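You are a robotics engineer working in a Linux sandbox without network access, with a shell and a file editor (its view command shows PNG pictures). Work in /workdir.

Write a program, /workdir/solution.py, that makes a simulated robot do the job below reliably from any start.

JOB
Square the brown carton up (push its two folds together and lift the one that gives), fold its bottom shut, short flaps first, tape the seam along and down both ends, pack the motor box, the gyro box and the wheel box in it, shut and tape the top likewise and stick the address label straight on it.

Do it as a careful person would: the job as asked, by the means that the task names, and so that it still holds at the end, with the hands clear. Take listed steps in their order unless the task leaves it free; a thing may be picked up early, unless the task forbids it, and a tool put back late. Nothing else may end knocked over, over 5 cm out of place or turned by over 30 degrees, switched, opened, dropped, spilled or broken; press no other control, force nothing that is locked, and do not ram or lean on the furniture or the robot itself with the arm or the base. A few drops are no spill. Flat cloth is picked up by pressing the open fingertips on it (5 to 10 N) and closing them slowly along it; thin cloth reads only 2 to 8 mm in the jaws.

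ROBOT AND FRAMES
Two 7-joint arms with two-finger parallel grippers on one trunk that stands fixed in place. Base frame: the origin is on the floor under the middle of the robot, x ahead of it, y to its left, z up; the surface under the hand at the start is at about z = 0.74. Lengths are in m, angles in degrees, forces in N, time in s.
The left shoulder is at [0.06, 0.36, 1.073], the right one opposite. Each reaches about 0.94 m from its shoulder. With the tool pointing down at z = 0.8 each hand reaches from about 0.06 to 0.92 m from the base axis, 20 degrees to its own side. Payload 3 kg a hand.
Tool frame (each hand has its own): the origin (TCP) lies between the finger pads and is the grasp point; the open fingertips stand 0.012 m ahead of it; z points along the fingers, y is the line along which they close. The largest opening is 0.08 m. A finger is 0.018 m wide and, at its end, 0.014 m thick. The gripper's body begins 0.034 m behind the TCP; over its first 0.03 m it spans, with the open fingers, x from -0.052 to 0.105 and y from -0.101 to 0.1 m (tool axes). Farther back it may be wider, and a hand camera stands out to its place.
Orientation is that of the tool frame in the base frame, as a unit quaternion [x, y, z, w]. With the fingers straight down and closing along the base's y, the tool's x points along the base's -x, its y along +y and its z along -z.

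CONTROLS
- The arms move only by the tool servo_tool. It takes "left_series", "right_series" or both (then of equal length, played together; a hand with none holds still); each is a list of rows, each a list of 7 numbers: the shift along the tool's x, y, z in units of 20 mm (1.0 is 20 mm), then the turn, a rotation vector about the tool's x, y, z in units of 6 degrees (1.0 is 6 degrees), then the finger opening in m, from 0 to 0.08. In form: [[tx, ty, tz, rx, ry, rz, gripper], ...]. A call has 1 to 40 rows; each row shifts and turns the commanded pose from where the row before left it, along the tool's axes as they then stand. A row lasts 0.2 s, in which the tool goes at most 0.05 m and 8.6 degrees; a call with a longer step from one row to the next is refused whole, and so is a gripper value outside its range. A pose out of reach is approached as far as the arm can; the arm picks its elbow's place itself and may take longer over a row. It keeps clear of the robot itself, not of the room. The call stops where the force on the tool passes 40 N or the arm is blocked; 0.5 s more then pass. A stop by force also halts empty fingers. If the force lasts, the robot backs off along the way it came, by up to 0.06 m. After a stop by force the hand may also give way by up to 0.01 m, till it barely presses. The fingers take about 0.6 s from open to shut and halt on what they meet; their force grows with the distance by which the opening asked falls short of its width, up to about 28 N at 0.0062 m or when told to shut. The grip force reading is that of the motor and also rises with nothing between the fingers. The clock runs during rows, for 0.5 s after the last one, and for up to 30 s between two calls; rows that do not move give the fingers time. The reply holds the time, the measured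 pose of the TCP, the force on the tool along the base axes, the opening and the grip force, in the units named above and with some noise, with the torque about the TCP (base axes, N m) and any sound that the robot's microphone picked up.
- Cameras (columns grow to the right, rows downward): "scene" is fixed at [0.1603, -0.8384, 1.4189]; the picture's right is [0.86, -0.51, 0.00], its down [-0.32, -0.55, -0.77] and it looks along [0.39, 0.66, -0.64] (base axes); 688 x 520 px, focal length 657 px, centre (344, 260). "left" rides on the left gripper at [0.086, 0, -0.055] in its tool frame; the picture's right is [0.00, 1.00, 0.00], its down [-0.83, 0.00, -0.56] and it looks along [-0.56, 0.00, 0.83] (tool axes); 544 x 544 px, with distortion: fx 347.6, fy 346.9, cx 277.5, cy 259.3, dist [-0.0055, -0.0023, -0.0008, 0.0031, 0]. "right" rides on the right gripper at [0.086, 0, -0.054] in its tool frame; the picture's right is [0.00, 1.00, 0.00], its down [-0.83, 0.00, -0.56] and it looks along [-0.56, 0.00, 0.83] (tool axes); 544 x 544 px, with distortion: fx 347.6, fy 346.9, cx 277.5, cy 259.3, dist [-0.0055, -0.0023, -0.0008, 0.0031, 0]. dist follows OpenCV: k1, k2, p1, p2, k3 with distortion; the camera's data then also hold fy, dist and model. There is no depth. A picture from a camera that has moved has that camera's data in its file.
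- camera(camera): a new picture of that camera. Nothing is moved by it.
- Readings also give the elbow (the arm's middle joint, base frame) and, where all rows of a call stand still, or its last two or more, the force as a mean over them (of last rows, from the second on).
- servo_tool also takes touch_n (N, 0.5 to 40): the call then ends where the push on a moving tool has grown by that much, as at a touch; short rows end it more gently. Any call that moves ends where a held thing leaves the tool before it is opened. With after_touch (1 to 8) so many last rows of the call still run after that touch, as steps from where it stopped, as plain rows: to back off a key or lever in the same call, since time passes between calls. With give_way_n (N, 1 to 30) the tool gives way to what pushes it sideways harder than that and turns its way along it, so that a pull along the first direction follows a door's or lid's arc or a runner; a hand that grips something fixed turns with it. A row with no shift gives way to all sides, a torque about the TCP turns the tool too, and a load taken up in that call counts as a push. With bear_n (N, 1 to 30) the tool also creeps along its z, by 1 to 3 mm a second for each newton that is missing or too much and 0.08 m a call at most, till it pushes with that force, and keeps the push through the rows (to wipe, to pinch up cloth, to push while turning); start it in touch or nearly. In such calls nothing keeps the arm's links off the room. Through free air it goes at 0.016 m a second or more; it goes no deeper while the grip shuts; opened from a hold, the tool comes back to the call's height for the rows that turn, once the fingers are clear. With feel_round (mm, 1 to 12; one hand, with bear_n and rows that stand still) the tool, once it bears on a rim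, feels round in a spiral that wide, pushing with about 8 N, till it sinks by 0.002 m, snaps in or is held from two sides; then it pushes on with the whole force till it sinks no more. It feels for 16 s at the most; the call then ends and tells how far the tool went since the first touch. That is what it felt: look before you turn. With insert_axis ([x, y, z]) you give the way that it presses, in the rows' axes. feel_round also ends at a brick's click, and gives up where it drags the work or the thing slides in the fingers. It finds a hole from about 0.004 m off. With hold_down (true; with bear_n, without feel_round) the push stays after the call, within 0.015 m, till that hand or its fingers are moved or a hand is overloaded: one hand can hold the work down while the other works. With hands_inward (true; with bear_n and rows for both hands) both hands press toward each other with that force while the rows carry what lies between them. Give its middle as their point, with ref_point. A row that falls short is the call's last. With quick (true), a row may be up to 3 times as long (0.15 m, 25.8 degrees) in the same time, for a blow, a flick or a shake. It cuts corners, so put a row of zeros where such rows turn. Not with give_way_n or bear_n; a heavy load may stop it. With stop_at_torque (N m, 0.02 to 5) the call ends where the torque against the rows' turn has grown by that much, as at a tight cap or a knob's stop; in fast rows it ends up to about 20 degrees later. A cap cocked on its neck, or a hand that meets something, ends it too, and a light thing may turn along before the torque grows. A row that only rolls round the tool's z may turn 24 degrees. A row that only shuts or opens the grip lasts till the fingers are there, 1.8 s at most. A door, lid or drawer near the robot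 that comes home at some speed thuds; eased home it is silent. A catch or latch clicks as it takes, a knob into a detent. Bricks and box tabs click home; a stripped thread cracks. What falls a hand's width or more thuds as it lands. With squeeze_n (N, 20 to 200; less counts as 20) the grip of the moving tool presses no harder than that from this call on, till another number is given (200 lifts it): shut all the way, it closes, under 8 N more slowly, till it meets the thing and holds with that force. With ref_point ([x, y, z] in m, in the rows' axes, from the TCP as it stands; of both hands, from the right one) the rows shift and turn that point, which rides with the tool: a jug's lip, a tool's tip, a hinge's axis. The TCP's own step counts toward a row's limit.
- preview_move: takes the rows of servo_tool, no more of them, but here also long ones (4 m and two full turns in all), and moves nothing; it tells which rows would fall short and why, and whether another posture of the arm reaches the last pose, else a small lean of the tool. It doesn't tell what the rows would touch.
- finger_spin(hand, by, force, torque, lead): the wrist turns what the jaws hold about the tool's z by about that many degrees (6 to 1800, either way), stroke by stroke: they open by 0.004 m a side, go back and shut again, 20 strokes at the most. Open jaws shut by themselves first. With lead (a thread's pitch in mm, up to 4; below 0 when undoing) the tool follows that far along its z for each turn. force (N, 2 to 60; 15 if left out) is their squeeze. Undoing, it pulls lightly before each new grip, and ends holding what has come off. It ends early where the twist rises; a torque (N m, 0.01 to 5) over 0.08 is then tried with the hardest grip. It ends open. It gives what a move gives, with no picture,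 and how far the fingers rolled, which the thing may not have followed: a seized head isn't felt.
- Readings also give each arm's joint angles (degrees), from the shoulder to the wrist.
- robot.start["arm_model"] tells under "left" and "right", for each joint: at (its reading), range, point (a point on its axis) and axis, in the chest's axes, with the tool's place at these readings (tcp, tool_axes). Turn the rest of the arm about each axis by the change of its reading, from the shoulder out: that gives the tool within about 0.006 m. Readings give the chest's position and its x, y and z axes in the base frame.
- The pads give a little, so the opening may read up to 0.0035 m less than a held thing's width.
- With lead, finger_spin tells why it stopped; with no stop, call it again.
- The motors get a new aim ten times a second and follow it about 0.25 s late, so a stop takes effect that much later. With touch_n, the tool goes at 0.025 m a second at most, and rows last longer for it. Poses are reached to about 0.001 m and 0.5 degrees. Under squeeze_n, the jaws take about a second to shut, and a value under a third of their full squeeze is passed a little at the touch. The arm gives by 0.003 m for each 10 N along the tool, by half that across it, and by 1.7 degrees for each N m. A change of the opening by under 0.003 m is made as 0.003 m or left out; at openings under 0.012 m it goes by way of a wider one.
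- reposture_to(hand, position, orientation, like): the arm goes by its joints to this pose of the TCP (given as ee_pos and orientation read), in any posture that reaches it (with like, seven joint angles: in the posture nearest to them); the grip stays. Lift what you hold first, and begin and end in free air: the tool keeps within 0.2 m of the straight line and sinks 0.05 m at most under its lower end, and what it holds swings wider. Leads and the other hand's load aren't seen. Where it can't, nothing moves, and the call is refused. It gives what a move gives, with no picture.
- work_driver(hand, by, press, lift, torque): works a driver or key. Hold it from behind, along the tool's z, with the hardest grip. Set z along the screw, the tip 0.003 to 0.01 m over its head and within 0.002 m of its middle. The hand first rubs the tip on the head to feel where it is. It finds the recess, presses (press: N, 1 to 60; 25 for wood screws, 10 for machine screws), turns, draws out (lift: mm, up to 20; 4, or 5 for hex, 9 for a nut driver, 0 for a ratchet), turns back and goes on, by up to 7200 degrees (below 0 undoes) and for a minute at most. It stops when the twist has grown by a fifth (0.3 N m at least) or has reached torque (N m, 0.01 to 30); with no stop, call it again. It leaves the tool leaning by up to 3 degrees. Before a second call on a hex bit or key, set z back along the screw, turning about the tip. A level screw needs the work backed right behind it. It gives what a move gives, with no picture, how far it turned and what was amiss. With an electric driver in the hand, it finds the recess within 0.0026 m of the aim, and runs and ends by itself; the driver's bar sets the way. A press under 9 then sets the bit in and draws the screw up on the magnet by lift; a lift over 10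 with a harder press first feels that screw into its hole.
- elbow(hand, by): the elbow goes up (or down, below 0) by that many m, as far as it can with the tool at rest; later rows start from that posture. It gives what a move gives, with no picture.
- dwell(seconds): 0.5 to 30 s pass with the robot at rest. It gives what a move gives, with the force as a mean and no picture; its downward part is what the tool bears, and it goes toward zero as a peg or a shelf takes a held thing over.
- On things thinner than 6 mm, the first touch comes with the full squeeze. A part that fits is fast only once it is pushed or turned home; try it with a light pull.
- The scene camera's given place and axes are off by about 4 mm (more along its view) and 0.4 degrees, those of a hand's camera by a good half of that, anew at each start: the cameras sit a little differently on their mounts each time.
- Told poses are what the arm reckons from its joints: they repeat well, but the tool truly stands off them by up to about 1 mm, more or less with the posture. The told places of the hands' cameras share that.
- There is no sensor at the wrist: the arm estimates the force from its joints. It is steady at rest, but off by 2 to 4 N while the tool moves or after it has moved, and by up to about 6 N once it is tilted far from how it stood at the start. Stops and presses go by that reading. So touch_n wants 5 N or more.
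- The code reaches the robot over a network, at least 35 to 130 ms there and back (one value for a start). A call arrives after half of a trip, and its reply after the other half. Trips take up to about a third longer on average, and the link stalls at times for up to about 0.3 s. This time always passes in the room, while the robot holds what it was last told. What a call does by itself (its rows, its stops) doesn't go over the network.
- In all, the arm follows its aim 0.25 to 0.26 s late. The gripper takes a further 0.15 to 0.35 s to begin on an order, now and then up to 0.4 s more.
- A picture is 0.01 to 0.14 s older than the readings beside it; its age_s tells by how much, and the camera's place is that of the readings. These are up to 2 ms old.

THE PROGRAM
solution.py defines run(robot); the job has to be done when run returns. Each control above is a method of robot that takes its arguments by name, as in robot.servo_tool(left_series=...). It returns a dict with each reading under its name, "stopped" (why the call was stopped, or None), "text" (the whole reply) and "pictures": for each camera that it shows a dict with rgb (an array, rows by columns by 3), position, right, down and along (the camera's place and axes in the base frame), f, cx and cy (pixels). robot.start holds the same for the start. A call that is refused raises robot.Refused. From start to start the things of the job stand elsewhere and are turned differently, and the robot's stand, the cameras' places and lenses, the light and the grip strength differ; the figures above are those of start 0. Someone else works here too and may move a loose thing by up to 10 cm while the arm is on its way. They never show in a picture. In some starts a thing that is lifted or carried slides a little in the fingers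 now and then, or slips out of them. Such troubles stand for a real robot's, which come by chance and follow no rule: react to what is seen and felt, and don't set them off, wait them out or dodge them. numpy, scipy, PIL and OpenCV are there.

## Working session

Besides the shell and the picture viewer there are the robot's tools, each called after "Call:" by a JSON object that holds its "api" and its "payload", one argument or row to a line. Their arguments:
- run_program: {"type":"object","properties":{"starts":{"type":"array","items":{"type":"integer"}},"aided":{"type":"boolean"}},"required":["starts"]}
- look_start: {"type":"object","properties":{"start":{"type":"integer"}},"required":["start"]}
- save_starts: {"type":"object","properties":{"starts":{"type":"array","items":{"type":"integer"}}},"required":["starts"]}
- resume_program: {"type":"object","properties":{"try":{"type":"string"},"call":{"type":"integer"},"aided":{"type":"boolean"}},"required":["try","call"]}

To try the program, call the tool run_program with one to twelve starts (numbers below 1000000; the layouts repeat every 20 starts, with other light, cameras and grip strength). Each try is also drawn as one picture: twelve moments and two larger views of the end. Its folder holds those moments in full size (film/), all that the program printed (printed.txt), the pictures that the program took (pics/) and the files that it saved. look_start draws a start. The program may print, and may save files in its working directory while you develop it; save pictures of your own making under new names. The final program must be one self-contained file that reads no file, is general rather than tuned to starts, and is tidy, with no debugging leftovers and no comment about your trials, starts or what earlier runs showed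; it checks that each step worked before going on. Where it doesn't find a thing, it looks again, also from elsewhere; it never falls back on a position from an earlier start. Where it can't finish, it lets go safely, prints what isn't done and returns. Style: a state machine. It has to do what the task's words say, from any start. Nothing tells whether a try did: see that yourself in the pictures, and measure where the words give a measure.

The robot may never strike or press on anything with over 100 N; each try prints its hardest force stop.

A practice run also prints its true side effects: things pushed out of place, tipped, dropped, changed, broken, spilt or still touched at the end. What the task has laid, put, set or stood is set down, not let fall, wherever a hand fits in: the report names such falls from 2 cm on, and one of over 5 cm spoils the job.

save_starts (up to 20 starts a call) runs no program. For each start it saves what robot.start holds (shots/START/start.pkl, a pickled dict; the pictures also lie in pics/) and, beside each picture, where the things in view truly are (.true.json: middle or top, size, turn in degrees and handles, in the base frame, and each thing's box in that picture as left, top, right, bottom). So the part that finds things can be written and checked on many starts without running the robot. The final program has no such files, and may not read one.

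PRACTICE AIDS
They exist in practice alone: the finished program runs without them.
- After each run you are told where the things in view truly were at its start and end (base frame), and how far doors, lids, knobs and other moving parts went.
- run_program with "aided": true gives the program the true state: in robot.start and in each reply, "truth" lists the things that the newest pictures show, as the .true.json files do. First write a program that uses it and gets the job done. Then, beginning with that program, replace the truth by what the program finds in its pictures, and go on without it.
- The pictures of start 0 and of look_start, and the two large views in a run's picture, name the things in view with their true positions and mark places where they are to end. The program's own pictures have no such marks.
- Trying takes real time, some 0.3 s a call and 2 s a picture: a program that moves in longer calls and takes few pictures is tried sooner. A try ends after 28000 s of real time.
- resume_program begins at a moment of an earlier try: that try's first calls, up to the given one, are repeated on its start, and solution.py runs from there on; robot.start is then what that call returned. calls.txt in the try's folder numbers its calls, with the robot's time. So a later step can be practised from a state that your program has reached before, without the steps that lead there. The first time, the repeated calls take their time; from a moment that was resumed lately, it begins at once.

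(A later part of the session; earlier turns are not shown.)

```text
truly, at the end (base frame, m): brown carton middle [0.485, -0.129, 0.786], turned 13.0 degrees; address label middle [0.492, -0.165, 0.833], turned -77.0 degrees; red tape gun middle [0.441, -0.475, 0.769], turned 2.0 degrees; new propeller middle [0.449, -0.61, 0.765], turned 0.0 degrees; label feeder middle [0.585, 0.08, 0.777], turned -90.0 degrees; thick washer middle [0.354, -0.702, 0.751], turned 90.0 degrees; brown carton back top flap middle [0.511, -0.23, 0.831], turned to 89.9 degrees (shut 90.0, open 0.0); brown carton back wall middle [0.519, -0.263, 0.786], turned to 91.4 degrees (shut 90.0, open 0.0); brown carton left top flap middle [0.441, -0.21, 0.827], turned to 89.8 degrees (shut 90.0, open 0.0); knurled nut middle [0.354, -0.754, 0.753], turned 90.0 degrees; brown carton left wall middle [0.408, -0.218, 0.786], turned to 88.6 degrees (shut 90.0, open 0.0); spinner cone middle [0.354, -0.814, 0.771], turned 90.0 degrees; brown carton front top flap middle [0.492, -0.163, 0.831], turned to 90.2 degrees (shut 90.0, open 0.0); brown carton right top flap middle [0.563, -0.183, 0.827], turned to 89.9 degrees (shut 90.0, open 0.0)
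truly, parts that move: brown carton back top flap turns from 90 (shut) to 0 (open) degrees: 0 at the start, -85.2 to 90.4 on the way, 89.9 at the end; brown carton back wall turns from 90 (shut) to 0 (open) degrees: 178 at the start, 46.1 to 178 on the way, 91.4 at the end; brown carton left top flap turns from 90 (shut) to 0 (open) degrees: 0 at the start, 0 to 99.4 on the way, 89.8 at the end; brown carton back bottom flap turns from 90 (shut) to 0 (open) degrees: 0 at the start, -1.6 to 90.4 on the way, 90 at the end; brown carton front top flap turns from 90 (shut) to 0 (open) degrees: 0 at the start, -85.1 to 90.4 on the way, 90.2 at the end; brown carton left wall turns from 90 (shut) to 0 (open) degrees: 2 at the start, 2 to 133.9 on the way, 88.6 at the end; brown carton left bottom flap turns from 90 (shut) to 0 (open) degrees: 0 at the start, 0 to 154.7 on the way, 89.8 at the end; brown carton front bottom flap turns from 90 (shut) to 0 (open) degrees: 0 at the start, 0 to 90.5 on the way, 90 at the end

start 292: the program ran to its end; ended at 1054 s after 485 calls; force stops 0; side effects: none; picture: runs/147_start292/film.png
truly, at the start (base frame, m): brown carton middle [0.401, -0.149, 0.742], turned -94.0 degrees; motor box middle [0.374, 0.034, 0.758], turned 130.0 degrees; brown carton inside top [0.362, -0.146, 0.811], turned -94.0 degrees; gyro box middle [0.375, 0.146, 0.753], turned 137.0 degrees; wheel box middle [0.479, 0.035, 0.755], turned -137.0 degrees; address label middle [0.621, 0.048, 0.815], turned -94.0 degrees; red tape gun middle [0.551, -0.476, 0.769], turned -9.0 degrees; label feeder middle [0.659, 0.045, 0.777], turned -94.0 degrees; brown carton right top flap middle [0.464, -0.317, 0.744], turned to -0.0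 degrees (shut 90.0, open 0.0); brown carton back top flap middle [0.47, -0.289, 0.75], turned to 0.0 degrees (shut 90.0, open 0.0); new propeller middle [0.499, -0.61, 0.765], turned 0.0 degrees; brown carton right wall middle [0.389, -0.311, 0.744], turned to 2.0 degrees (shut 90.0, open 0.0); brown carton back wall middle [0.391, -0.284, 0.75], turned to 178.0 degrees (shut 90.0, open 0.0); carton leaflet middle [0.875, -0.257, 0.873], turned -91.0 degrees; brown carton front top flap middle [0.48, -0.155, 0.742], turned to 0.0 degrees (shut 90.0, open 0.0); brown carton right bottom flap middle [0.314, -0.306, 0.744], turned to -0.0 degrees (shut 90.0, open 0.0)
truly, at the end (base frame, m): brown carton middle [0.471, -0.082, 0.786], turned 20.0 degrees; address label middle [0.489, -0.114, 0.833], turned -70.0 degrees; new propeller middle [0.499, -0.61, 0.765], turned 0.0 degrees; red tape gun middle [0.546, -0.473, 0.769], turned -8.0 degrees; thick washer middle [0.404, -0.702, 0.751], turned 90.0 degrees; knurled nut middle [0.404, -0.754, 0.753], turned 90.0 degrees; label feeder middle [0.659, 0.045, 0.777], turned -94.0 degrees; brown carton back top flap middle [0.51, -0.179, 0.831], turned to 89.9 degrees (shut 90.0, open 0.0); spinner cone middle [0.404, -0.814, 0.771], turned 90.0 degrees; brown carton back wall middle [0.522, -0.211, 0.786], turned to 91.5 degrees (shut 90.0, open 0.0); brown carton left top flap middle [0.437, -0.167, 0.827], turned to 89.9 degrees (shut 90.0, open 0.0); brown carton front top flap middle [0.483, -0.115, 0.831], turned to 90.3 degrees (shut 90.0, open 0.0)
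truly, parts that move: brown carton right top flap turns from 90 (shut) to 0 (open) degrees: -0 at the start, -0 to 101 on the way, 89.9 at the end; brown carton back top flap turns from 90 (shut) to 0 (open) degrees: 0 at the start, -82.5 to 90.4 on the way, 89.9 at the end; brown carton right wall turns from 90 (shut) to 0 (open) degrees: 2 at the start, 2 to 133.5 on the way, 88.5 at the end; brown carton back wall turns from 90 (shut) to 0 (open) degrees: 178 at the start, 46.5 to 178 on the way, 91.5 at the end; brown carton front top flap turns from 90 (shut) to 0 (open) degrees: 0 at the start, -84 to 90.4 on the way, 90.3 at the end; brown carton right bottom flap turns from 90 (shut) to 0 (open) degrees: -0 at the start, -0 to 153.8 on the way, 89.7 at the end; brown carton back bottom flap turns from 90 (shut) to 0 (open) degrees: 0 at the start, -1.5 to 90.5 on the way, 90 at the end; brown carton left top flap turns from 90 (shut) to 0 (open) degrees: 0 at the start, 0 to 101.2 on the way, 89.9 at the end

start 294: the program ran to its end; ended at 1054 s after 496 calls; force stops 0; side effects: none; picture: runs/147_start294/film.png
truly, at the start (base frame, m): motor box middle [0.435, 0.248, 0.758], turned -165.0 degrees; brown carton inside top [0.415, -0.038, 0.811], turned -111.0 degrees; gyro box middle [0.339, 0.238, 0.753], turned 61.0 degrees; wheel box middle [0.358, 0.141, 0.755], turned 167.0 degrees; address label middle [0.562, 0.187, 0.815], turned -53.0 degrees; carton leaflet middle [0.79, -0.147, 0.873], turned -86.0 degrees; label feeder middle [0.592, 0.21, 0.777], turned -53.0 degrees; brown carton left top flap middle [0.531, -0.054, 0.748], turned to 0.0 degrees (shut 90.0, open 0.0); brown carton front top flap middle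 [0.525, -0.081, 0.742], turned to 0.0 degrees (shut 90.0, open 0.0); brown carton back top flap middle [0.475, -0.206, 0.75], turned to 0.0 degrees (shut 90.0, open 0.0); brown carton left wall middle [0.461, -0.026, 0.748], turned to 2.0 degrees (shut 90.0, open 0.0); brown carton back wall middle [0.402, -0.178, 0.75], turned to 178.0 degrees (shut 90.0, open 0.0); red tape gun middle [0.471, -0.362, 0.769], turned -7.0 degrees; brown carton left bottom flap middle [0.391, 0.001, 0.748], turned to 0.0 degrees (shut 90.0, open 0.0); brown carton front bottom flap middle [0.378, -0.023, 0.742], turned to 0.0 degrees (shut 90.0, open 0.0); yellow video lead middle [0.63, 0.575, 0.743]
truly, at the end (base frame, m): brown carton middle [0.429, -0.017, 0.786], turned 26.0 degrees; address label middle [0.446, -0.052, 0.833], turned -64.0 degrees; new propeller middle [0.449, -0.51, 0.765], turned 0.0 degrees; label feeder middle [0.591, 0.21, 0.777], turned -53.0 degrees; thick washer middle [0.354, -0.602, 0.751], turned 90.0 degrees; red tape gun middle [0.46, -0.359, 0.769], turned -6.0 degrees; knurled nut middle [0.354, -0.654, 0.753], turned 90.0 degrees; spinner cone middle [0.354, -0.714, 0.771], turned 90.0 degrees; brown carton front top flap middle [0.444, -0.048, 0.831], turned to 90.2 degrees (shut 90.0, open 0.0); brown carton right top flap middle [0.517, -0.052, 0.827], turned to 89.9 degrees (shut 90.0, open 0.0); brown carton right wall middle [0.548, -0.036, 0.786], turned to 88.6 degrees (shut 90.0, open 0.0); brown carton left top flap middle [0.404, -0.105, 0.827], turned to 89.9 degrees (shut 90.0, open 0.0); brown carton back top flap middle [0.477, -0.109, 0.831], turned to 89.9 degrees (shut 90.0, open 0.0); broken propeller middle [0.671, -0.673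, 0.745], turned -82.0 degrees
truly, parts that move: brown carton left top flap turns from 90 (shut) to 0 (open) degrees: 0 at the start, 0 to 102.2 on the way, 89.9 at the end; brown carton front top flap turns from 90 (shut) to 0 (open) degrees: 0 at the start, -84.5 to 90.4 on the way, 90.2 at the end; brown carton back top flap turns from 90 (shut) to 0 (open) degrees: 0 at the start, -84.4 to 90.4 on the way, 89.9 at the end; brown carton left wall turns from 90 (shut) to 0 (open) degrees: 2 at the start, 2 to 134.4 on the way, 88.6 at the end; brown carton back wall turns from 90 (shut) to 0 (open) degrees: 178 at the start, 45.6 to 178 on the way, 91.4 at the end; brown carton left bottom flap turns from 90 (shut) to 0 (open) degrees: 0 at the start, 0 to 153.6 on the way, 89.7 at the end; brown carton front bottom flap turns from 90 (shut) to 0 (open) degrees: 0 at the start, 0 to 90.5 on the way, 90 at the end; brown carton right wall turns from 90 (shut) to 0 (open) degrees: 2 at the start, 2 to 91.5 on the way, 88.6 at the end

start 295: the program ran to its end; ended at 1068 s after 497 calls; force stops 0; side effects: none; picture: runs/147_start295/film.png
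truly, at the start (base frame, m): motor box middle [0.341, 0.057, 0.758], turned 18.0 degrees; brown carton inside top [0.289, -0.104, 0.811], turned -88.0 degrees; gyro box middle [0.36, 0.184, 0.753], turned 96.0 degrees; wheel box middle [0.457, 0.165, 0.755], turned -121.0 degrees; address label middle [0.566, 0.121, 0.815], turned -72.0 degrees; label feeder middle [0.602, 0.132, 0.777], turned -72.0 degrees; brown carton back top flap middle [0.412, -0.235, 0.75], turned to 0.0 degrees (shut 90.0, open 0.0); brown carton right top flap middle [0.409, -0.262, 0.744], turned to -0.0 degrees (shut 90.0, open 0.0); brown carton front top flap middle [0.407, -0.1, 0.742], turned to 0.0 degrees (shut 90.0, open 0.0); brown carton left top flap middle [0.402, -0.072, 0.748], turned to 0.0 degrees (shut 90.0, open 0.0); carton leaflet middle [0.786, -0.2, 0.873], turned -81.0 degrees; brown carton back wall middle [0.333, -0.237, 0.75], turned to 178.0 degrees (shut 90.0, open 0.0); brown carton right wall middle [0.334, -0.265, 0.744], turned to 2.0 degrees (shut 90.0, open 0.0); red tape gun middle [0.454, -0.432, 0.769], turned -7.0 degrees; brown carton left wall middle [0.327, -0.075, 0.748], turned to 2.0 degrees (shut 90.0, open 0.0); brown carton back bottom flap middle [0.254, -0.24, 0.75], turned to 0.0 degrees (shut 90.0, open 0.0)
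truly, at the end (base frame, m): brown carton middle [0.449, -0.07, 0.786], turned 17.0 degrees; address label middle [0.456, -0.107, 0.833], turned -72.0 degrees; new propeller middle [0.449, -0.56, 0.765], turned 0.0 degrees; red tape gun middle [0.446, -0.427, 0.769], turned -6.0 degrees; label feeder middle [0.602, 0.132, 0.777], turned -72.0 degrees; thick washer middle [0.354, -0.652, 0.751], turned 90.0 degrees; knurled nut middle [0.354, -0.704, 0.753], turned 90.0 degrees; spinner cone middle [0.354, -0.764, 0.771], turned 90.0 degrees; brown carton front top flap middle [0.459, -0.103, 0.831], turned to 90.2 degrees (shut 90.0, open 0.0); brown carton back top flap middle [0.482, -0.169, 0.831], turned to 89.9 degrees (shut 90.0, open 0.0); brown carton back wall middle [0.492, -0.202, 0.786], turned to 91.5 degrees (shut 90.0, open 0.0); brown carton right top flap middle [0.531, -0.119, 0.827], turned to 89.9 degrees (shut 90.0, open 0.0); broken propeller middle [0.671, -0.723, 0.745], turned -82.0 degrees
truly, parts that move: brown carton back top flap turns from 90 (shut) to 0 (open) degrees: 0 at the start, -84.2 to 90.4 on the way, 89.9 at the end; brown carton right top flap turns from 90 (shut) to 0 (open) degrees: -0 at the start, -0 to 101.8 on the way, 89.9 at the end; brown carton front top flap turns from 90 (shut) to 0 (open) degrees: 0 at the start, -84.6 to 90.4 on the way, 90.2 at the end; brown carton left top flap turns from 90 (shut) to 0 (open) degrees: 0 at the start, 0 to 101.2 on the way, 89.9 at the end; brown carton back wall turns from 90 (shut) to 0 (open) degrees: 178 at the start, 45.9 to 178 on the way, 91.5 at the end; brown carton right wall turns from 90 (shut) to 0 (open) degrees: 2 at the start, 2 to 134.1 on the way, 88.5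 at the end; brown carton left wall turns from 90 (shut) to 0 (open) degrees: 2 at the start, 2 to 134.1 on the way, 88.5 at the end; brown carton back bottom flap turns from 90 (shut) to 0 (open) degrees: 0 at the start, -1.6 to 90.5 on the way, 90 at the end

start 296: the program ran to its end; ended at 1058 s after 488 calls; force stops 1, the hardest at 40 N; side effects: none; picture: runs/147_start296/film.png
truly, at the start (base frame, m): brown carton middle [0.467, -0.186, 0.742], turned -1.0 degrees; brown carton inside top [0.466, -0.225, 0.811], turned -1.0 degrees; gyro box middle [0.466, 0.177, 0.753], turned -90.0 degrees; wheel box middle [0.505, 0.01, 0.755], turned 76.0 degrees; address label middle [0.616, 0.101, 0.815], turned -107.0 degrees; label feeder middle [0.652, 0.09, 0.777], turned -107.0 degrees; red tape gun middle [0.534, -0.424, 0.769], turned -6.0 degrees; brown carton left bottom flap middle [0.437, -0.261, 0.748], turned to 0.0 degrees (shut 90.0, open 0.0); brown carton front bottom flap middle [0.465, -0.265, 0.742], turned to 0.0 degrees (shut 90.0, open 0.0); brown carton back bottom flap middle [0.599, -0.269, 0.75], turned to 0.0 degrees (shut 90.0, open 0.0); brown carton left wall middle [0.439, -0.185, 0.748], turned to 2.0 degrees (shut 90.0, open 0.0); brown carton back wall middle [0.602, -0.19, 0.75], turned to 178.0 degrees (shut 90.0, open 0.0); new propeller middle [0.499, -0.56, 0.765], turned 0.0 degrees; brown carton back top flap middle [0.604, -0.111, 0.75], turned to 0.0 degrees (shut 90.0, open 0.0); brown carton right top flap middle [0.631, -0.115, 0.744], turned to -0.0 degrees (shut 90.0, open 0.0); brown carton left top flap middle [0.441, -0.11, 0.748], turned to 0.0 degrees (shut 90.0, open 0.0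)
truly, at the end (base frame, m): brown carton middle [0.484, -0.076, 0.786], turned 21.0 degrees; address label middle [0.498, -0.111, 0.833], turned -68.0 degrees; new propeller middle [0.499, -0.56, 0.765], turned 0.0 degrees; red tape gun middle [0.528, -0.423, 0.769], turned -5.0 degrees; thick washer middle [0.404, -0.652, 0.751], turned 90.0 degrees; knurled nut middle [0.404, -0.704, 0.753], turned 90.0 degrees; spinner cone middle [0.404, -0.764, 0.771], turned 90.0 degrees; label feeder middle [0.652, 0.09, 0.777], turned -107.0 degrees; brown carton front top flap middle [0.497, -0.108, 0.831], turned to 90.2 degrees (shut 90.0, open 0.0); brown carton back top flap middle [0.524, -0.172, 0.831], turned to 89.9 degrees (shut 90.0, open 0.0); brown carton left top flap middle [0.452, -0.162, 0.827], turned to 89.9 degrees (shut 90.0, open 0.0); brown carton back wall middle [0.536, -0.205, 0.786], turned to 91.4 degrees (shut 90.0, open 0.0)
truly, parts that move: brown carton left bottom flap turns from 90 (shut) to 0 (open) degrees: 0 at the start, 0 to 157.1 on the way, 89.7 at the end; brown carton front bottom flap turns from 90 (shut) to 0 (open) degrees: 0 at the start, -0.9 to 90.5 on the way, 90 at the end; brown carton back bottom flap turns from 90 (shut) to 0 (open) degrees: 0 at the start, -1.6 to 90.4 on the way, 90 at the end; brown carton left wall turns from 90 (shut) to 0 (open) degrees: 2 at the start, 2 to 133.7 on the way, 88.6 at the end; brown carton back wall turns from 90 (shut) to 0 (open) degrees: 178 at the start, 46.3 to 178 on the way, 91.4 at the end; brown carton back top flap turns from 90 (shut) to 0 (open) degrees: 0 at the start, -85.2 to 90.4 on the way, 89.9 at the end; brown carton right top flap turns from 90 (shut) to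 0 (open) degrees: -0 at the start, -0 to 101.8 on the way, 89.9 at the end; brown carton left top flap turns from 90 (shut) to 0 (open) degrees: 0 at the start, 0 to 99.6 on the way, 89.9 at the end

start 297: the program ran to its end; ended at 1094 s after 495 calls; force stops 0; side effects: none; picture: runs/147_start297/film.png
truly, at the start (base frame, m): brown carton middle [0.572, -0.144, 0.742], turned -89.0 degrees; motor box middle [0.391, -0.056, 0.758], turned -91.0 degrees; brown carton inside top [0.534, -0.144, 0.811], turned -89.0 degrees; gyro box middle [0.469, 0.01, 0.753], turned 58.0 degrees; wheel box middle [0.56, 0.103, 0.755], turned 12.0 degrees; address label middle [0.691, 0.046, 0.815], turned -107.0 degrees; red tape gun middle [0.546, -0.435, 0.769], turned -11.0 degrees; brown carton back wall middle [0.574, -0.279, 0.75], turned to 178.0 degrees (shut 90.0, open 0.0); label feeder middle [0.728, 0.035, 0.777], turned -107.0 degrees; brown carton back bottom flap middle [0.495, -0.28, 0.75], turned to 0.0 degrees (shut 90.0, open 0.0); brown carton back top flap middle [0.654, -0.277, 0.75], turned to 0.0 degrees (shut 90.0, open 0.0); brown carton front bottom flap middle [0.493, -0.145, 0.742], turned to 0.0 degrees (shut 90.0, open 0.0); brown carton left wall middle [0.572, -0.116, 0.748], turned to 2.0 degrees (shut 90.0, open 0.0); brown carton front top flap middle [0.651, -0.142, 0.742], turned to 0.0 degrees (shut 90.0, open 0.0); brown carton left bottom flap middle [0.497, -0.117, 0.748], turned to 0.0 degrees (shut 90.0, open 0.0); brown carton left top flap middle [0.647, -0.115, 0.748], turned to 0.0 degrees (shut 90.0, open 0.0)
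truly, at the end (base frame, m): brown carton middle [0.502, -0.087, 0.786], turned 17.0 degrees; address label middle [0.511, -0.123, 0.833], turned -73.0 degrees; red tape gun middle [0.535, -0.43, 0.769], turned -11.0 degrees; new propeller middle [0.549, -0.66, 0.765], turned 0.0 degrees; thick washer middle [0.454, -0.752, 0.751], turned 90.0 degrees; brown carton back top flap middle [0.535, -0.186, 0.831], turned to 89.9 degrees (shut 90.0, open 0.0); brown carton left top flap middle [0.463, -0.17, 0.827], turned to 89.9 degrees (shut 90.0, open 0.0); brown carton back wall middle [0.545, -0.219, 0.786], turned to 91.3 degrees (shut 90.0, open 0.0); knurled nut middle [0.454, -0.804, 0.753], turned 90.0 degrees; brown carton front top flap middle [0.512, -0.12, 0.831], turned to 90.2 degrees (shut 90.0, open 0.0); brown carton left wall middle [0.431, -0.18, 0.786], turned to 88.7 degrees (shut 90.0, open 0.0)
truly, parts that move: brown carton back wall turns from 90 (shut) to 0 (open) degrees: 178 at the start, 46.1 to 178 on the way, 91.3 at the end; brown carton back bottom flap turns from 90 (shut) to 0 (open) degrees: 0 at the start, -1.6 to 90.4 on the way, 90 at the end; brown carton back top flap turns from 90 (shut) to 0 (open) degrees: 0 at the start, -84.9 to 90.4 on the way, 89.9 at the end; brown carton front bottom flap turns from 90 (shut) to 0 (open) degrees: 0 at the start, 0 to 90.4 on the way, 90 at the end; brown carton left wall turns from 90 (shut) to 0 (open) degrees: 2 at the start, 2 to 133.9 on the way, 88.7 at the end; brown carton front top flap turns from 90 (shut) to 0 (open) degrees: 0 at the start, -84.8 to 90.4 on the way, 90.2 at the end; brown carton left bottom flap turns from 90 (shut) to 0 (open) degrees: 0 at the start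, 0 to 154.7 on the way, 89.7 at the end; brown carton left top flap turns from 90 (shut) to 0 (open) degrees: 0 at the start, 0 to 103.9 on the way, 89.9 at the end
```

```bash
cd /workdir && cp versions/v3_run142_143.py solution.py; for d in runs/147_*; do echo "## $d"; grep "ODD\|STOP\|NOTE\|^[a-z_]*: \|^end" $d/log.txt | cut -c1-160; done
```

```text
## runs/147_start282
   STOP 374 stopped in row 4 (right hand): the held thing left the tool; the commanded pose is now the measured one
tape: a thing has slipped out of the fingers
put_gun_back: the tape gun was not found
   STOP 440 stopped in row 12 (right hand): the held thing left the tool; the commanded pose is now the measured one
find_gun: a thing has slipped out of the fingers
   STOP 470 stopped in row 3 (right hand): the force on the tool passed its limit at 40 N (the readings are from after the stop); the commanded pose is now the 
find_gun: a move was stopped in row 3 (right hand): the force on the tool passed its limit at 40 N
   STOP 499 stopped in row 8 (right hand): the force on the tool passed its limit at 40 N (the readings are from after the stop); the commanded pose is now the 
find_gun: a move was stopped in row 8 (right hand): the force on the tool passed its limit at 40 N
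   STOP 528 stopped in row 6 (right hand): the force on the tool passed its limit at 40 N (the readings are from after the stop); the commanded pose is now the 
find_gun: a move was stopped in row 6 (right hand): the force on the tool passed its limit at 40 N
   STOP 558 stopped in row 3 (right hand): the force on the tool passed its limit at 40 N (the readings are from after the stop); the commanded pose is now the 
find_gun: a move was stopped in row 3 (right hand): the force on the tool passed its limit at 40 N
end 562 1140.6 not done: ['tape the top', 'stick the label on']
## runs/147_start285
end 492 1012.0 not done: []
## runs/147_start286
   STOP 305 stopped in row 5 (left hand): the held thing left the tool; the commanded pose is now the measured one
pack: a thing has slipped out of the fingers
end 547 1127.5 not done: []
## runs/147_start287
   STOP 436 stopped in row 4 (left hand): the held thing left the tool; the commanded pose is now the measured one
release_label: a move was stopped in row 4 (left hand): the held thing left the tool
end 468 976.6 not done: []
## runs/147_start288
end 495 1093.6 not done: []
## runs/147_start290
   NOTE 439 ['left hand out of reach, approached as far as the arm can: row 4 (row 4: joint 6, 7 at its end (1 is at the shoulder); short by 0.012 m and 1.0 deg
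   STOP 470 stopped in row 1 (left hand): the force on the tool passed its limit at 40 N (the readings are from after the stop); the commanded pose is now the m
end 505 1093.8 not done: []
## runs/147_start291
   STOP 19 stopped in row 10 (left hand): the force on the tool passed its limit at 40 N (the readings are from after the stop); the commanded pose is now the m
   STOP 20 stopped in row 5 (left hand): the force on the tool passed its limit at 40 N (the readings are from after the stop); the commanded pose is now the me
pack: the wheel box was not found
end 535 1096.8 not done: []
## runs/147_start292
end 484 1053.9 not done: []
## runs/147_start294
end 495 1053.6 not done: []
## runs/147_start295
end 496 1068.3 not done: []
## runs/147_start296
   STOP 60 stopped in row 6 (left hand): the force on the tool passed its limit at 40 N (the readings are from after the stop); the commanded pose is now the me
end 486 1057.9 not done: []
## runs/147_start297
end 493 1093.9 not done: []
```

```bash
cd /workdir && ls && ls versions && md5sum solution.py versions/* 2>/dev/null | head -20; wc -l src/*.py; cat dev/final.sh; cat dev/build.sh
```

```text
__pycache__
dev
pics
runs
shots
solution.py
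src
src_old1
src_old_064
src_old_104
src_old_106
src_old_114
src_old_118
src_old_131
src_old_136
src_old_137
src_v3
start0
tmp
versions
v1_run136.py
v2_run137.py
v3_candidate.py
v3_run142_143.py
a722a75ddc28e22bd1da5307c8c61afe  solution.py
a29d32b35a1068c46c41cdc3d3822242  versions/v1_run136.py
fcef7e49fc404adab1e41045edeead9a  versions/v2_run137.py
a722a75ddc28e22bd1da5307c8c61afe  versions/v3_candidate.py
a722a75ddc28e22bd1da5307c8c61afe  versions/v3_run142_143.py
   180 src/a_base.py
   240 src/b_arms.py
   265 src/c_moves.py
   447 src/d_eyes.py
   345 src/e_room.py
   753 src/f_job.py
  2230 total
#!/bin/bash
cd /workdir; cat src/a_base.py src/b_arms.py src/c_moves.py src/d_eyes.py src/e_room.py src/f_job.py > solution.py
OMP_NUM_THREADS=1 python3 -c "import runpy,os; os.chdir('/tmp'); runpy.run_path('/workdir/solution.py')" || echo BUILD BROKEN
python3 - <<'P'
import ast,collections,re
s=open('/workdir/solution.py').read(); t=ast.parse(s); used=collections.Counter(); defs=[]
for n in ast.walk(t):
    if isinstance(n,ast.Name) and isinstance(n.ctx,ast.Load): used[n.id]+=1
    if isinstance(n,ast.Attribute) and isinstance(n.ctx,ast.Load): used[n.attr]+=1
    if isinstance(n,(ast.FunctionDef,ast.ClassDef)): defs.append(n.name)
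    if isinstance(n,ast.Name) and isinstance(n.ctx,ast.Store): defs.append(n.id)
    if isinstance(n,ast.Attribute) and isinstance(n.ctx,ast.Store): defs.append(n.attr)
    if isinstance(n,ast.alias): defs.append(n.asname or n.name)
print('unused:',sorted({d for d in defs if not used[d] and not d.startswith('_')}))
for n in ast.walk(t):
    if isinstance(n,ast.FunctionDef):
        loads={m.id for m in ast.walk(n) if isinstance(m,ast.Name) and isinstance(m.ctx,ast.Load)}
        st={m.id for m in ast.walk(n) if isinstance(m,ast.Name) and isinstance(m.ctx,ast.Store)}|{a.arg for a in n.args.args}
        u=st-loads-{'_','self'}
        if u: print('unused in',n.name,u)
L=s.split('\n'); print(len(L),'lines; longest',max(map(len,L)),'; over 130:',sum(len(l)>130 for l in L))
P
#!/bin/bash
cd /workdir; echo "$@" > dev/stop
cat src/a_base.py src/b_arms.py src/c_moves.py src/d_eyes.py src/e_room.py src/f_job.py dev/harness.py dev/ctruth.py dev/truth.py dev/extra.py > solution.py; python3 -m py_compile solution.py
OMP_NUM_THREADS=1 python3 -c "import runpy,os; os.chdir('/tmp'); runpy.run_path('/workdir/solution.py')" || echo BUILD BROKEN
```

```bash
cd /workdir && ls runs/147_start282 | head -30; tail -n 120 runs/147_start282/log.txt | cut -c1-260
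```

```text
calls.txt
ck_001_survey.pkl
ck_013_make_room.pkl
ck_024_make_room.pkl
ck_026_place_flat.pkl
ck_037_place_flat.pkl
ck_041_square_up.pkl
ck_061_place_tube.pkl
ck_077_place_tube.pkl
ck_083_stand_up.pkl
ck_096_turn_to_bench.pkl
ck_109_turn_to_bench.pkl
ck_115_fold_short_flaps.pkl
ck_125_fold_long_flaps.pkl
ck_139_hold_shut.pkl
ck_152_take_gun.pkl
ck_162_tape.pkl
ck_191_put_gun_back.pkl
ck_204_check_tape.pkl
ck_215_turn_over.pkl
ck_231_splay.pkl
ck_243_pack.pkl
ck_269_pack.pkl
ck_294_pack.pkl
ck_318_fold_short_flaps.pkl
ck_333_fold_long_flaps.pkl
ck_349_hold_shut.pkl
ck_362_take_gun.pkl
ck_372_tape.pkl
ck_379_put_gun_back.pkl
  378 t=823  l[0.420 -0.158 0.850] F[-0 2 10] g61.8 j4=118| r[0.650 -0.174 1.069] F[1 -2 -4] g0.0 j4=98|  btf=87.3 fbf=90.1 ftf=87.5 ltf=89.5 lw=88.6 rbf=89.8 rtf=89.5 | C [0.459, -0.073, 0.786] yaw 17.0 tilt 90
      l [ 34  31  18 118 -82  16  92] elbow [0.23 0.21 1.31]
      r [-29  36  32  98  64  94  58] elbow [ 0.29 -0.44  1.29]
== put_gun_back call 379 t=824
   383 fit_shape: the tape gun was not found q0.00
put_gun_back: the tape gun was not found
  386 t=834  l[0.441 0.240 1.078] F[-1 -1 3] g58.8 j4=144| r[0.565 -0.375 1.075] F[-1 2 -0] g79.9 j4=116|  btf=52.2 fbf=90.1 ftf=52.3 ltf=87.8 lw=88.6 rbf=89.8 rtf=87.8 | C [0.459, -0.073, 0.786] yaw 16.0 tilt 90
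      l [  7 -27  10 144   5  62  13] elbow [-0.01  0.35  1.39]
      r [-28   0  26 116   0  76  -2] elbow [ 0.14 -0.36  1.39]
== find_gun call 387 t=835
   398 carton at 0.480 -0.138 17 flaps 90 90 90 90 (88 88 52 52) err   0.5   1.3   0.8 sh 88.6 q0.88
   398 tape gun at 0.658 -0.101 173 votes 31836 q0.55
   398 tape gun at 0.665 -0.109 -163 votes 11446 q0.43
   398 tape gun at 0.661 -0.094 -179 votes 15276 q0.43
   398 fit_shape: the tape gun was not found q0.17
   398 fit_shape: the tape gun was not found q0.39
   408 tape gun at 0.658 -0.100 173 votes 48581 q0.81
   408 tape gun at 0.639 -0.079 50 votes 15697 q0.43
   408 tape gun at 0.659 -0.091 -180 votes 21240 q0.72
   408 fit_shape: the tape gun was not found q0.12
   408 tape gun at 0.658 -0.093 -179 votes 19388 q0.61
   FOUND upright [ 0.6943 -0.0958  0.769 ] 173 true [0.695, -0.097, 0.769] 173.0 0
   hemmed ([(array([ 0.6582, -0.1003]), 173), (array([ 0.6382, -0.2503]), 128)], np.float64(0.057999999999999996)) 1.1s
== find_gun call 413 t=887
   424 carton at 0.478 -0.143 14 flaps 90 90 90 90 (88 88 52 52) err  -0.8  -1.0  -0.6 sh 88.6 q0.90
   424 tape gun at 0.638 -0.249 129 votes 30894 q0.68
   424 fit_shape: the tape gun was not found q0.17
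   424 tape gun at 0.641 -0.250 140 votes 15935 q0.70
   424 fit_shape: the tape gun was not found q0.37
   424 tape gun at 0.644 -0.251 140 votes 13924 q0.58
   434 tape gun at 0.638 -0.249 129 votes 52020 q0.82
   434 tape gun at 0.636 -0.251 152 votes 15892 q0.62
   434 tape gun at 0.640 -0.251 140 votes 25508 q0.77
   434 fit_shape: the tape gun was not found q0.14
   434 tape gun at 0.645 -0.251 140 votes 21761 q0.62
   FOUND upright [ 0.6671 -0.2703  0.769 ] 129 true [0.668, -0.271, 0.769] 128.0 0
   hemmed None 0.0s
   STOP 440 stopped in row 12 (right hand): the held thing left the tool; the commanded pose is now the measured one
   SOUND 440 ['thud']
find_gun: a thing has slipped out of the fingers
  444 t=950  l[0.440 0.240 1.077] F[0 0 2] g79.9 j4=144| r[0.586 -0.409 1.072] F[0 3 -1] g0.0 j4=77|  bbf=90.1 btf=52.1 ftf=52.2 lbf=89.7 ltf=87.8 lw=88.6 rtf=87.8 | C [0.454, -0.071, 0.786] yaw 17.0 tilt 90
      l [ 12 -26   5 144   3  62  15] elbow [-0.01  0.37  1.39]
      r [-13  32  19  77 -21 123 -14] elbow [ 0.29 -0.39  1.3 ]
== find_gun call 445 t=951
   456 carton at 0.475 -0.135 17 flaps 90 90 90 90 (88 88 52 52) err   0.3   1.5   0.1 sh 88.6 q0.87
   456 tape gun at 0.482 -0.391 -111 votes 36382 q0.75
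   456 tape gun at 0.484 -0.390 -87 votes 11572 q0.45
   456 tape gun at 0.472 -0.381 -105 votes 17976 q0.56
   456 fit_shape: the tape gun was not found q-0.13
   456 tape gun at 0.467 -0.378 -107 votes 18755 q0.58
   466 tape gun at 0.481 -0.391 -112 votes 52431 q0.81
   466 tape gun at 0.492 -0.387 -87 votes 15185 q0.48
   466 tape gun at 0.467 -0.386 -107 votes 22986 q0.59
   466 fit_shape: the tape gun was not found q0.22
   466 tape gun at 0.466 -0.380 -109 votes 26320 q0.66
   FOUND upright [ 0.4857 -0.3547  0.769 ] -112 true [0.486, -0.353, 0.769] -112.0 0
   hemmed ([(array([ 0.4812, -0.3908]), -112), (array([ 0.5812, -0.2808]), -157)], np.float64(0.06913843876330614)) 1.1s
   STOP 470 stopped in row 3 (right hand): the force on the tool passed its limit at 40 N (the readings are from after the stop); the commanded pose is now the measured one
find_gun: a move was stopped in row 3 (right hand): the force on the tool passed its limit at 40 N
  473 t=993  l[0.440 0.240 1.080] F[0 -1 2] g79.9 j4=144| r[0.483 -0.391 0.806] F[0 -1 1] g68.8 j4=151|  bbf=90.1 btf=52.1 fbf=90.1 ftf=52.2 lbf=89.7 ltf=87.8 lw=88.6 rtf=87.8 | C [0.454, -0.071, 0.786] yaw 17.0 tilt 90
      l [ 11 -27   6 144   3  62  15] elbow [-0.01  0.36  1.39]
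      r [   2   14   -5  151    4   16 -135] elbow [ 0.21 -0.36  1.36]
== find_gun call 474 t=994
   485 carton at 0.475 -0.137 18 flaps 90 90 90 90 (88 88 52 52) err  -0.2   0.3   0.7 sh 88.6 q0.87
   485 tape gun at 0.482 -0.390 -111 votes 31265 q0.71
   485 tape gun at 0.486 -0.390 -87 votes 9929 q0.42
   485 tape gun at 0.472 -0.385 -105 votes 14794 q0.52
   485 fit_shape: the tape gun was not found q0.24
   485 tape gun at 0.474 -0.379 -105 votes 15161 q0.53
   495 tape gun at 0.481 -0.390 -112 votes 52575 q0.82
   495 tape gun at 0.494 -0.386 -86 votes 15361 q0.49
   495 tape gun at 0.468 -0.386 -107 votes 23019 q0.59
   495 fit_shape: the tape gun was not found q0.22
   495 tape gun at 0.468 -0.379 -109 votes 26380 q0.67
   FOUND upright [ 0.4862 -0.3539  0.769 ] -112 true [0.487, -0.353, 0.769] -112.0 0
   hemmed ([(array([ 0.4815, -0.39  ]), -112), (array([ 0.5815, -0.28  ]), -157)], np.float64(0.06913843876330614)) 1.1s
   STOP 499 stopped in row 8 (right hand): the force on the tool passed its limit at 40 N (the readings are from after the stop); the commanded pose is now the measured one
find_gun: a move was stopped in row 8 (right hand): the force on the tool passed its limit at 40 N
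  502 t=1040  l[0.440 0.240 1.080] F[-0 -0 2] g79.9 j4=144| r[0.501 -0.371 0.806] F[-1 1 2] g68.8 j4=148|  bbf=90.1 btf=52.1 fbf=90.1 ftf=52.2 lbf=89.7 ltf=87.8 lw=88.6 rtf=87.8 | C [0.454, -0.071, 0.786] yaw 17.0 tilt 90
      l [ 10 -27   7 144   4  63  14] elbow [-0.01  0.36  1.39]
      r [  10   15  -10  148    9   17 -128] elbow [ 0.22 -0.34  1.36]
== find_gun call 503 t=1041
   514 carton at 0.475 -0.138 17 flaps 90 90 90 90 (88 88 52 52) err  -1.2  -1.1   0.3 sh 88.6 q0.89
   514 tape gun at 0.496 -0.376 -117 votes 26007 q0.64
   514 fit_shape: the tape gun was not found q0.36
   514 tape gun at 0.489 -0.370 -109 votes 10848 q0.44
   514 fit_shape: the tape gun was not found q0.15
   514 tape gun at 0.489 -0.365 -111 votes 11288 q0.45
   524 tape gun at 0.496 -0.376 -117 votes 51896 q0.82
   524 tape gun at 0.509 -0.372 -91 votes 15527 q0.50
   524 tape gun at 0.483 -0.370 -112 votes 22696 q0.60
   524 fit_shape: the tape gun was not found q0.20
   524 tape gun at 0.484 -0.363 -114 votes 25625 q0.66
   FOUND upright [ 0.5038 -0.3406  0.769 ] -117 true [0.505, -0.339, 0.769] -117.0 0
   hemmed ([(array([ 0.4957, -0.3761]), -117), (array([ 0.5957, -0.2661]), -162)], np.float64(0.06913843876330614)) 1.0s
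   STOP 528 stopped in row 6 (right hand): the force on the tool passed its limit at 40 N (the readings are from after the stop); the commanded pose is now the measured one
find_gun: a move was stopped in row 6 (right hand): the force on the tool passed its limit at 40 N
  531 t=1086  l[0.440 0.240 1.080] F[0 -0 2] g79.9 j4=144| r[0.508 -0.363 0.806] F[0 -0 -1] g68.8 j4=146|  bbf=90.1 btf=52.1 fbf=90.1 ftf=52.2 lbf=89.7 ltf=87.8 lw=88.6 rtf=87.8 | C [0.454, -0.071, 0.786] yaw 17.0 tilt 90
      l [  9 -27   8 144   4  62  14] elbow [-0.01  0.36  1.39]
      r [  19   17  -16  146   15   18 -128] elbow [ 0.22 -0.33  1.35]
== find_gun call 532 t=1087
   544 carton at 0.475 -0.135 17 flaps 90 90 90 90 (88 88 52 52) err   0.2   1.8  -0.1 sh 88.6 q0.88
   544 tape gun at 0.505 -0.367 -120 votes 37962 q0.73
   544 tape gun at 0.510 -0.367 -94 votes 12022 q0.47
   544 tape gun at 0.495 -0.354 -114 votes 18125 q0.54
   544 fit_shape: the tape gun was not found q0.07
   544 tape gun at 0.494 -0.353 -115 votes 19914 q0.59
   554 tape gun at 0.505 -0.366 -120 votes 52153 q0.82
   554 tape gun at 0.516 -0.364 -94 votes 15405 q0.50
   554 tape gun at 0.491 -0.360 -116 votes 22633 q0.61
   554 fit_shape: the tape gun was not found q0.19
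   554 tape gun at 0.492 -0.354 -117 votes 25463 q0.67
   FOUND upright [ 0.5144 -0.3311  0.769 ] -120 true [0.515, -0.33, 0.769] -120.0 0
   hemmed ([(array([ 0.5045, -0.3662]), -120), (array([ 0.6045, -0.2662]), -165)], np.float64(0.06913843876330614)) 1.1s
   STOP 558 stopped in row 3 (right hand): the force on the tool passed its limit at 40 N (the readings are from after the stop); the commanded pose is now the measured one
find_gun: a move was stopped in row 3 (right hand): the force on the tool passed its limit at 40 N
  561 t=1135  l[0.440 0.240 1.080] F[-0 -0 3] g79.9 j4=144| r[0.508 -0.365 0.806] F[-0 2 2] g68.8 j4=147|  bbf=90.1 btf=52.1 fbf=90.1 ftf=52.2 lbf=89.7 ltf=87.8 lw=88.6 rtf=87.8 | C [0.454, -0.071, 0.786] yaw 17.0 tilt 90
      l [  8 -27   8 144   4  62  14] elbow [-0.01  0.36  1.39]
      r [   6   16   -6  147    5   18 -123] elbow [ 0.22 -0.35  1.35]
end 562 1140.6 not done: ['tape the top', 'stick the label on']
```

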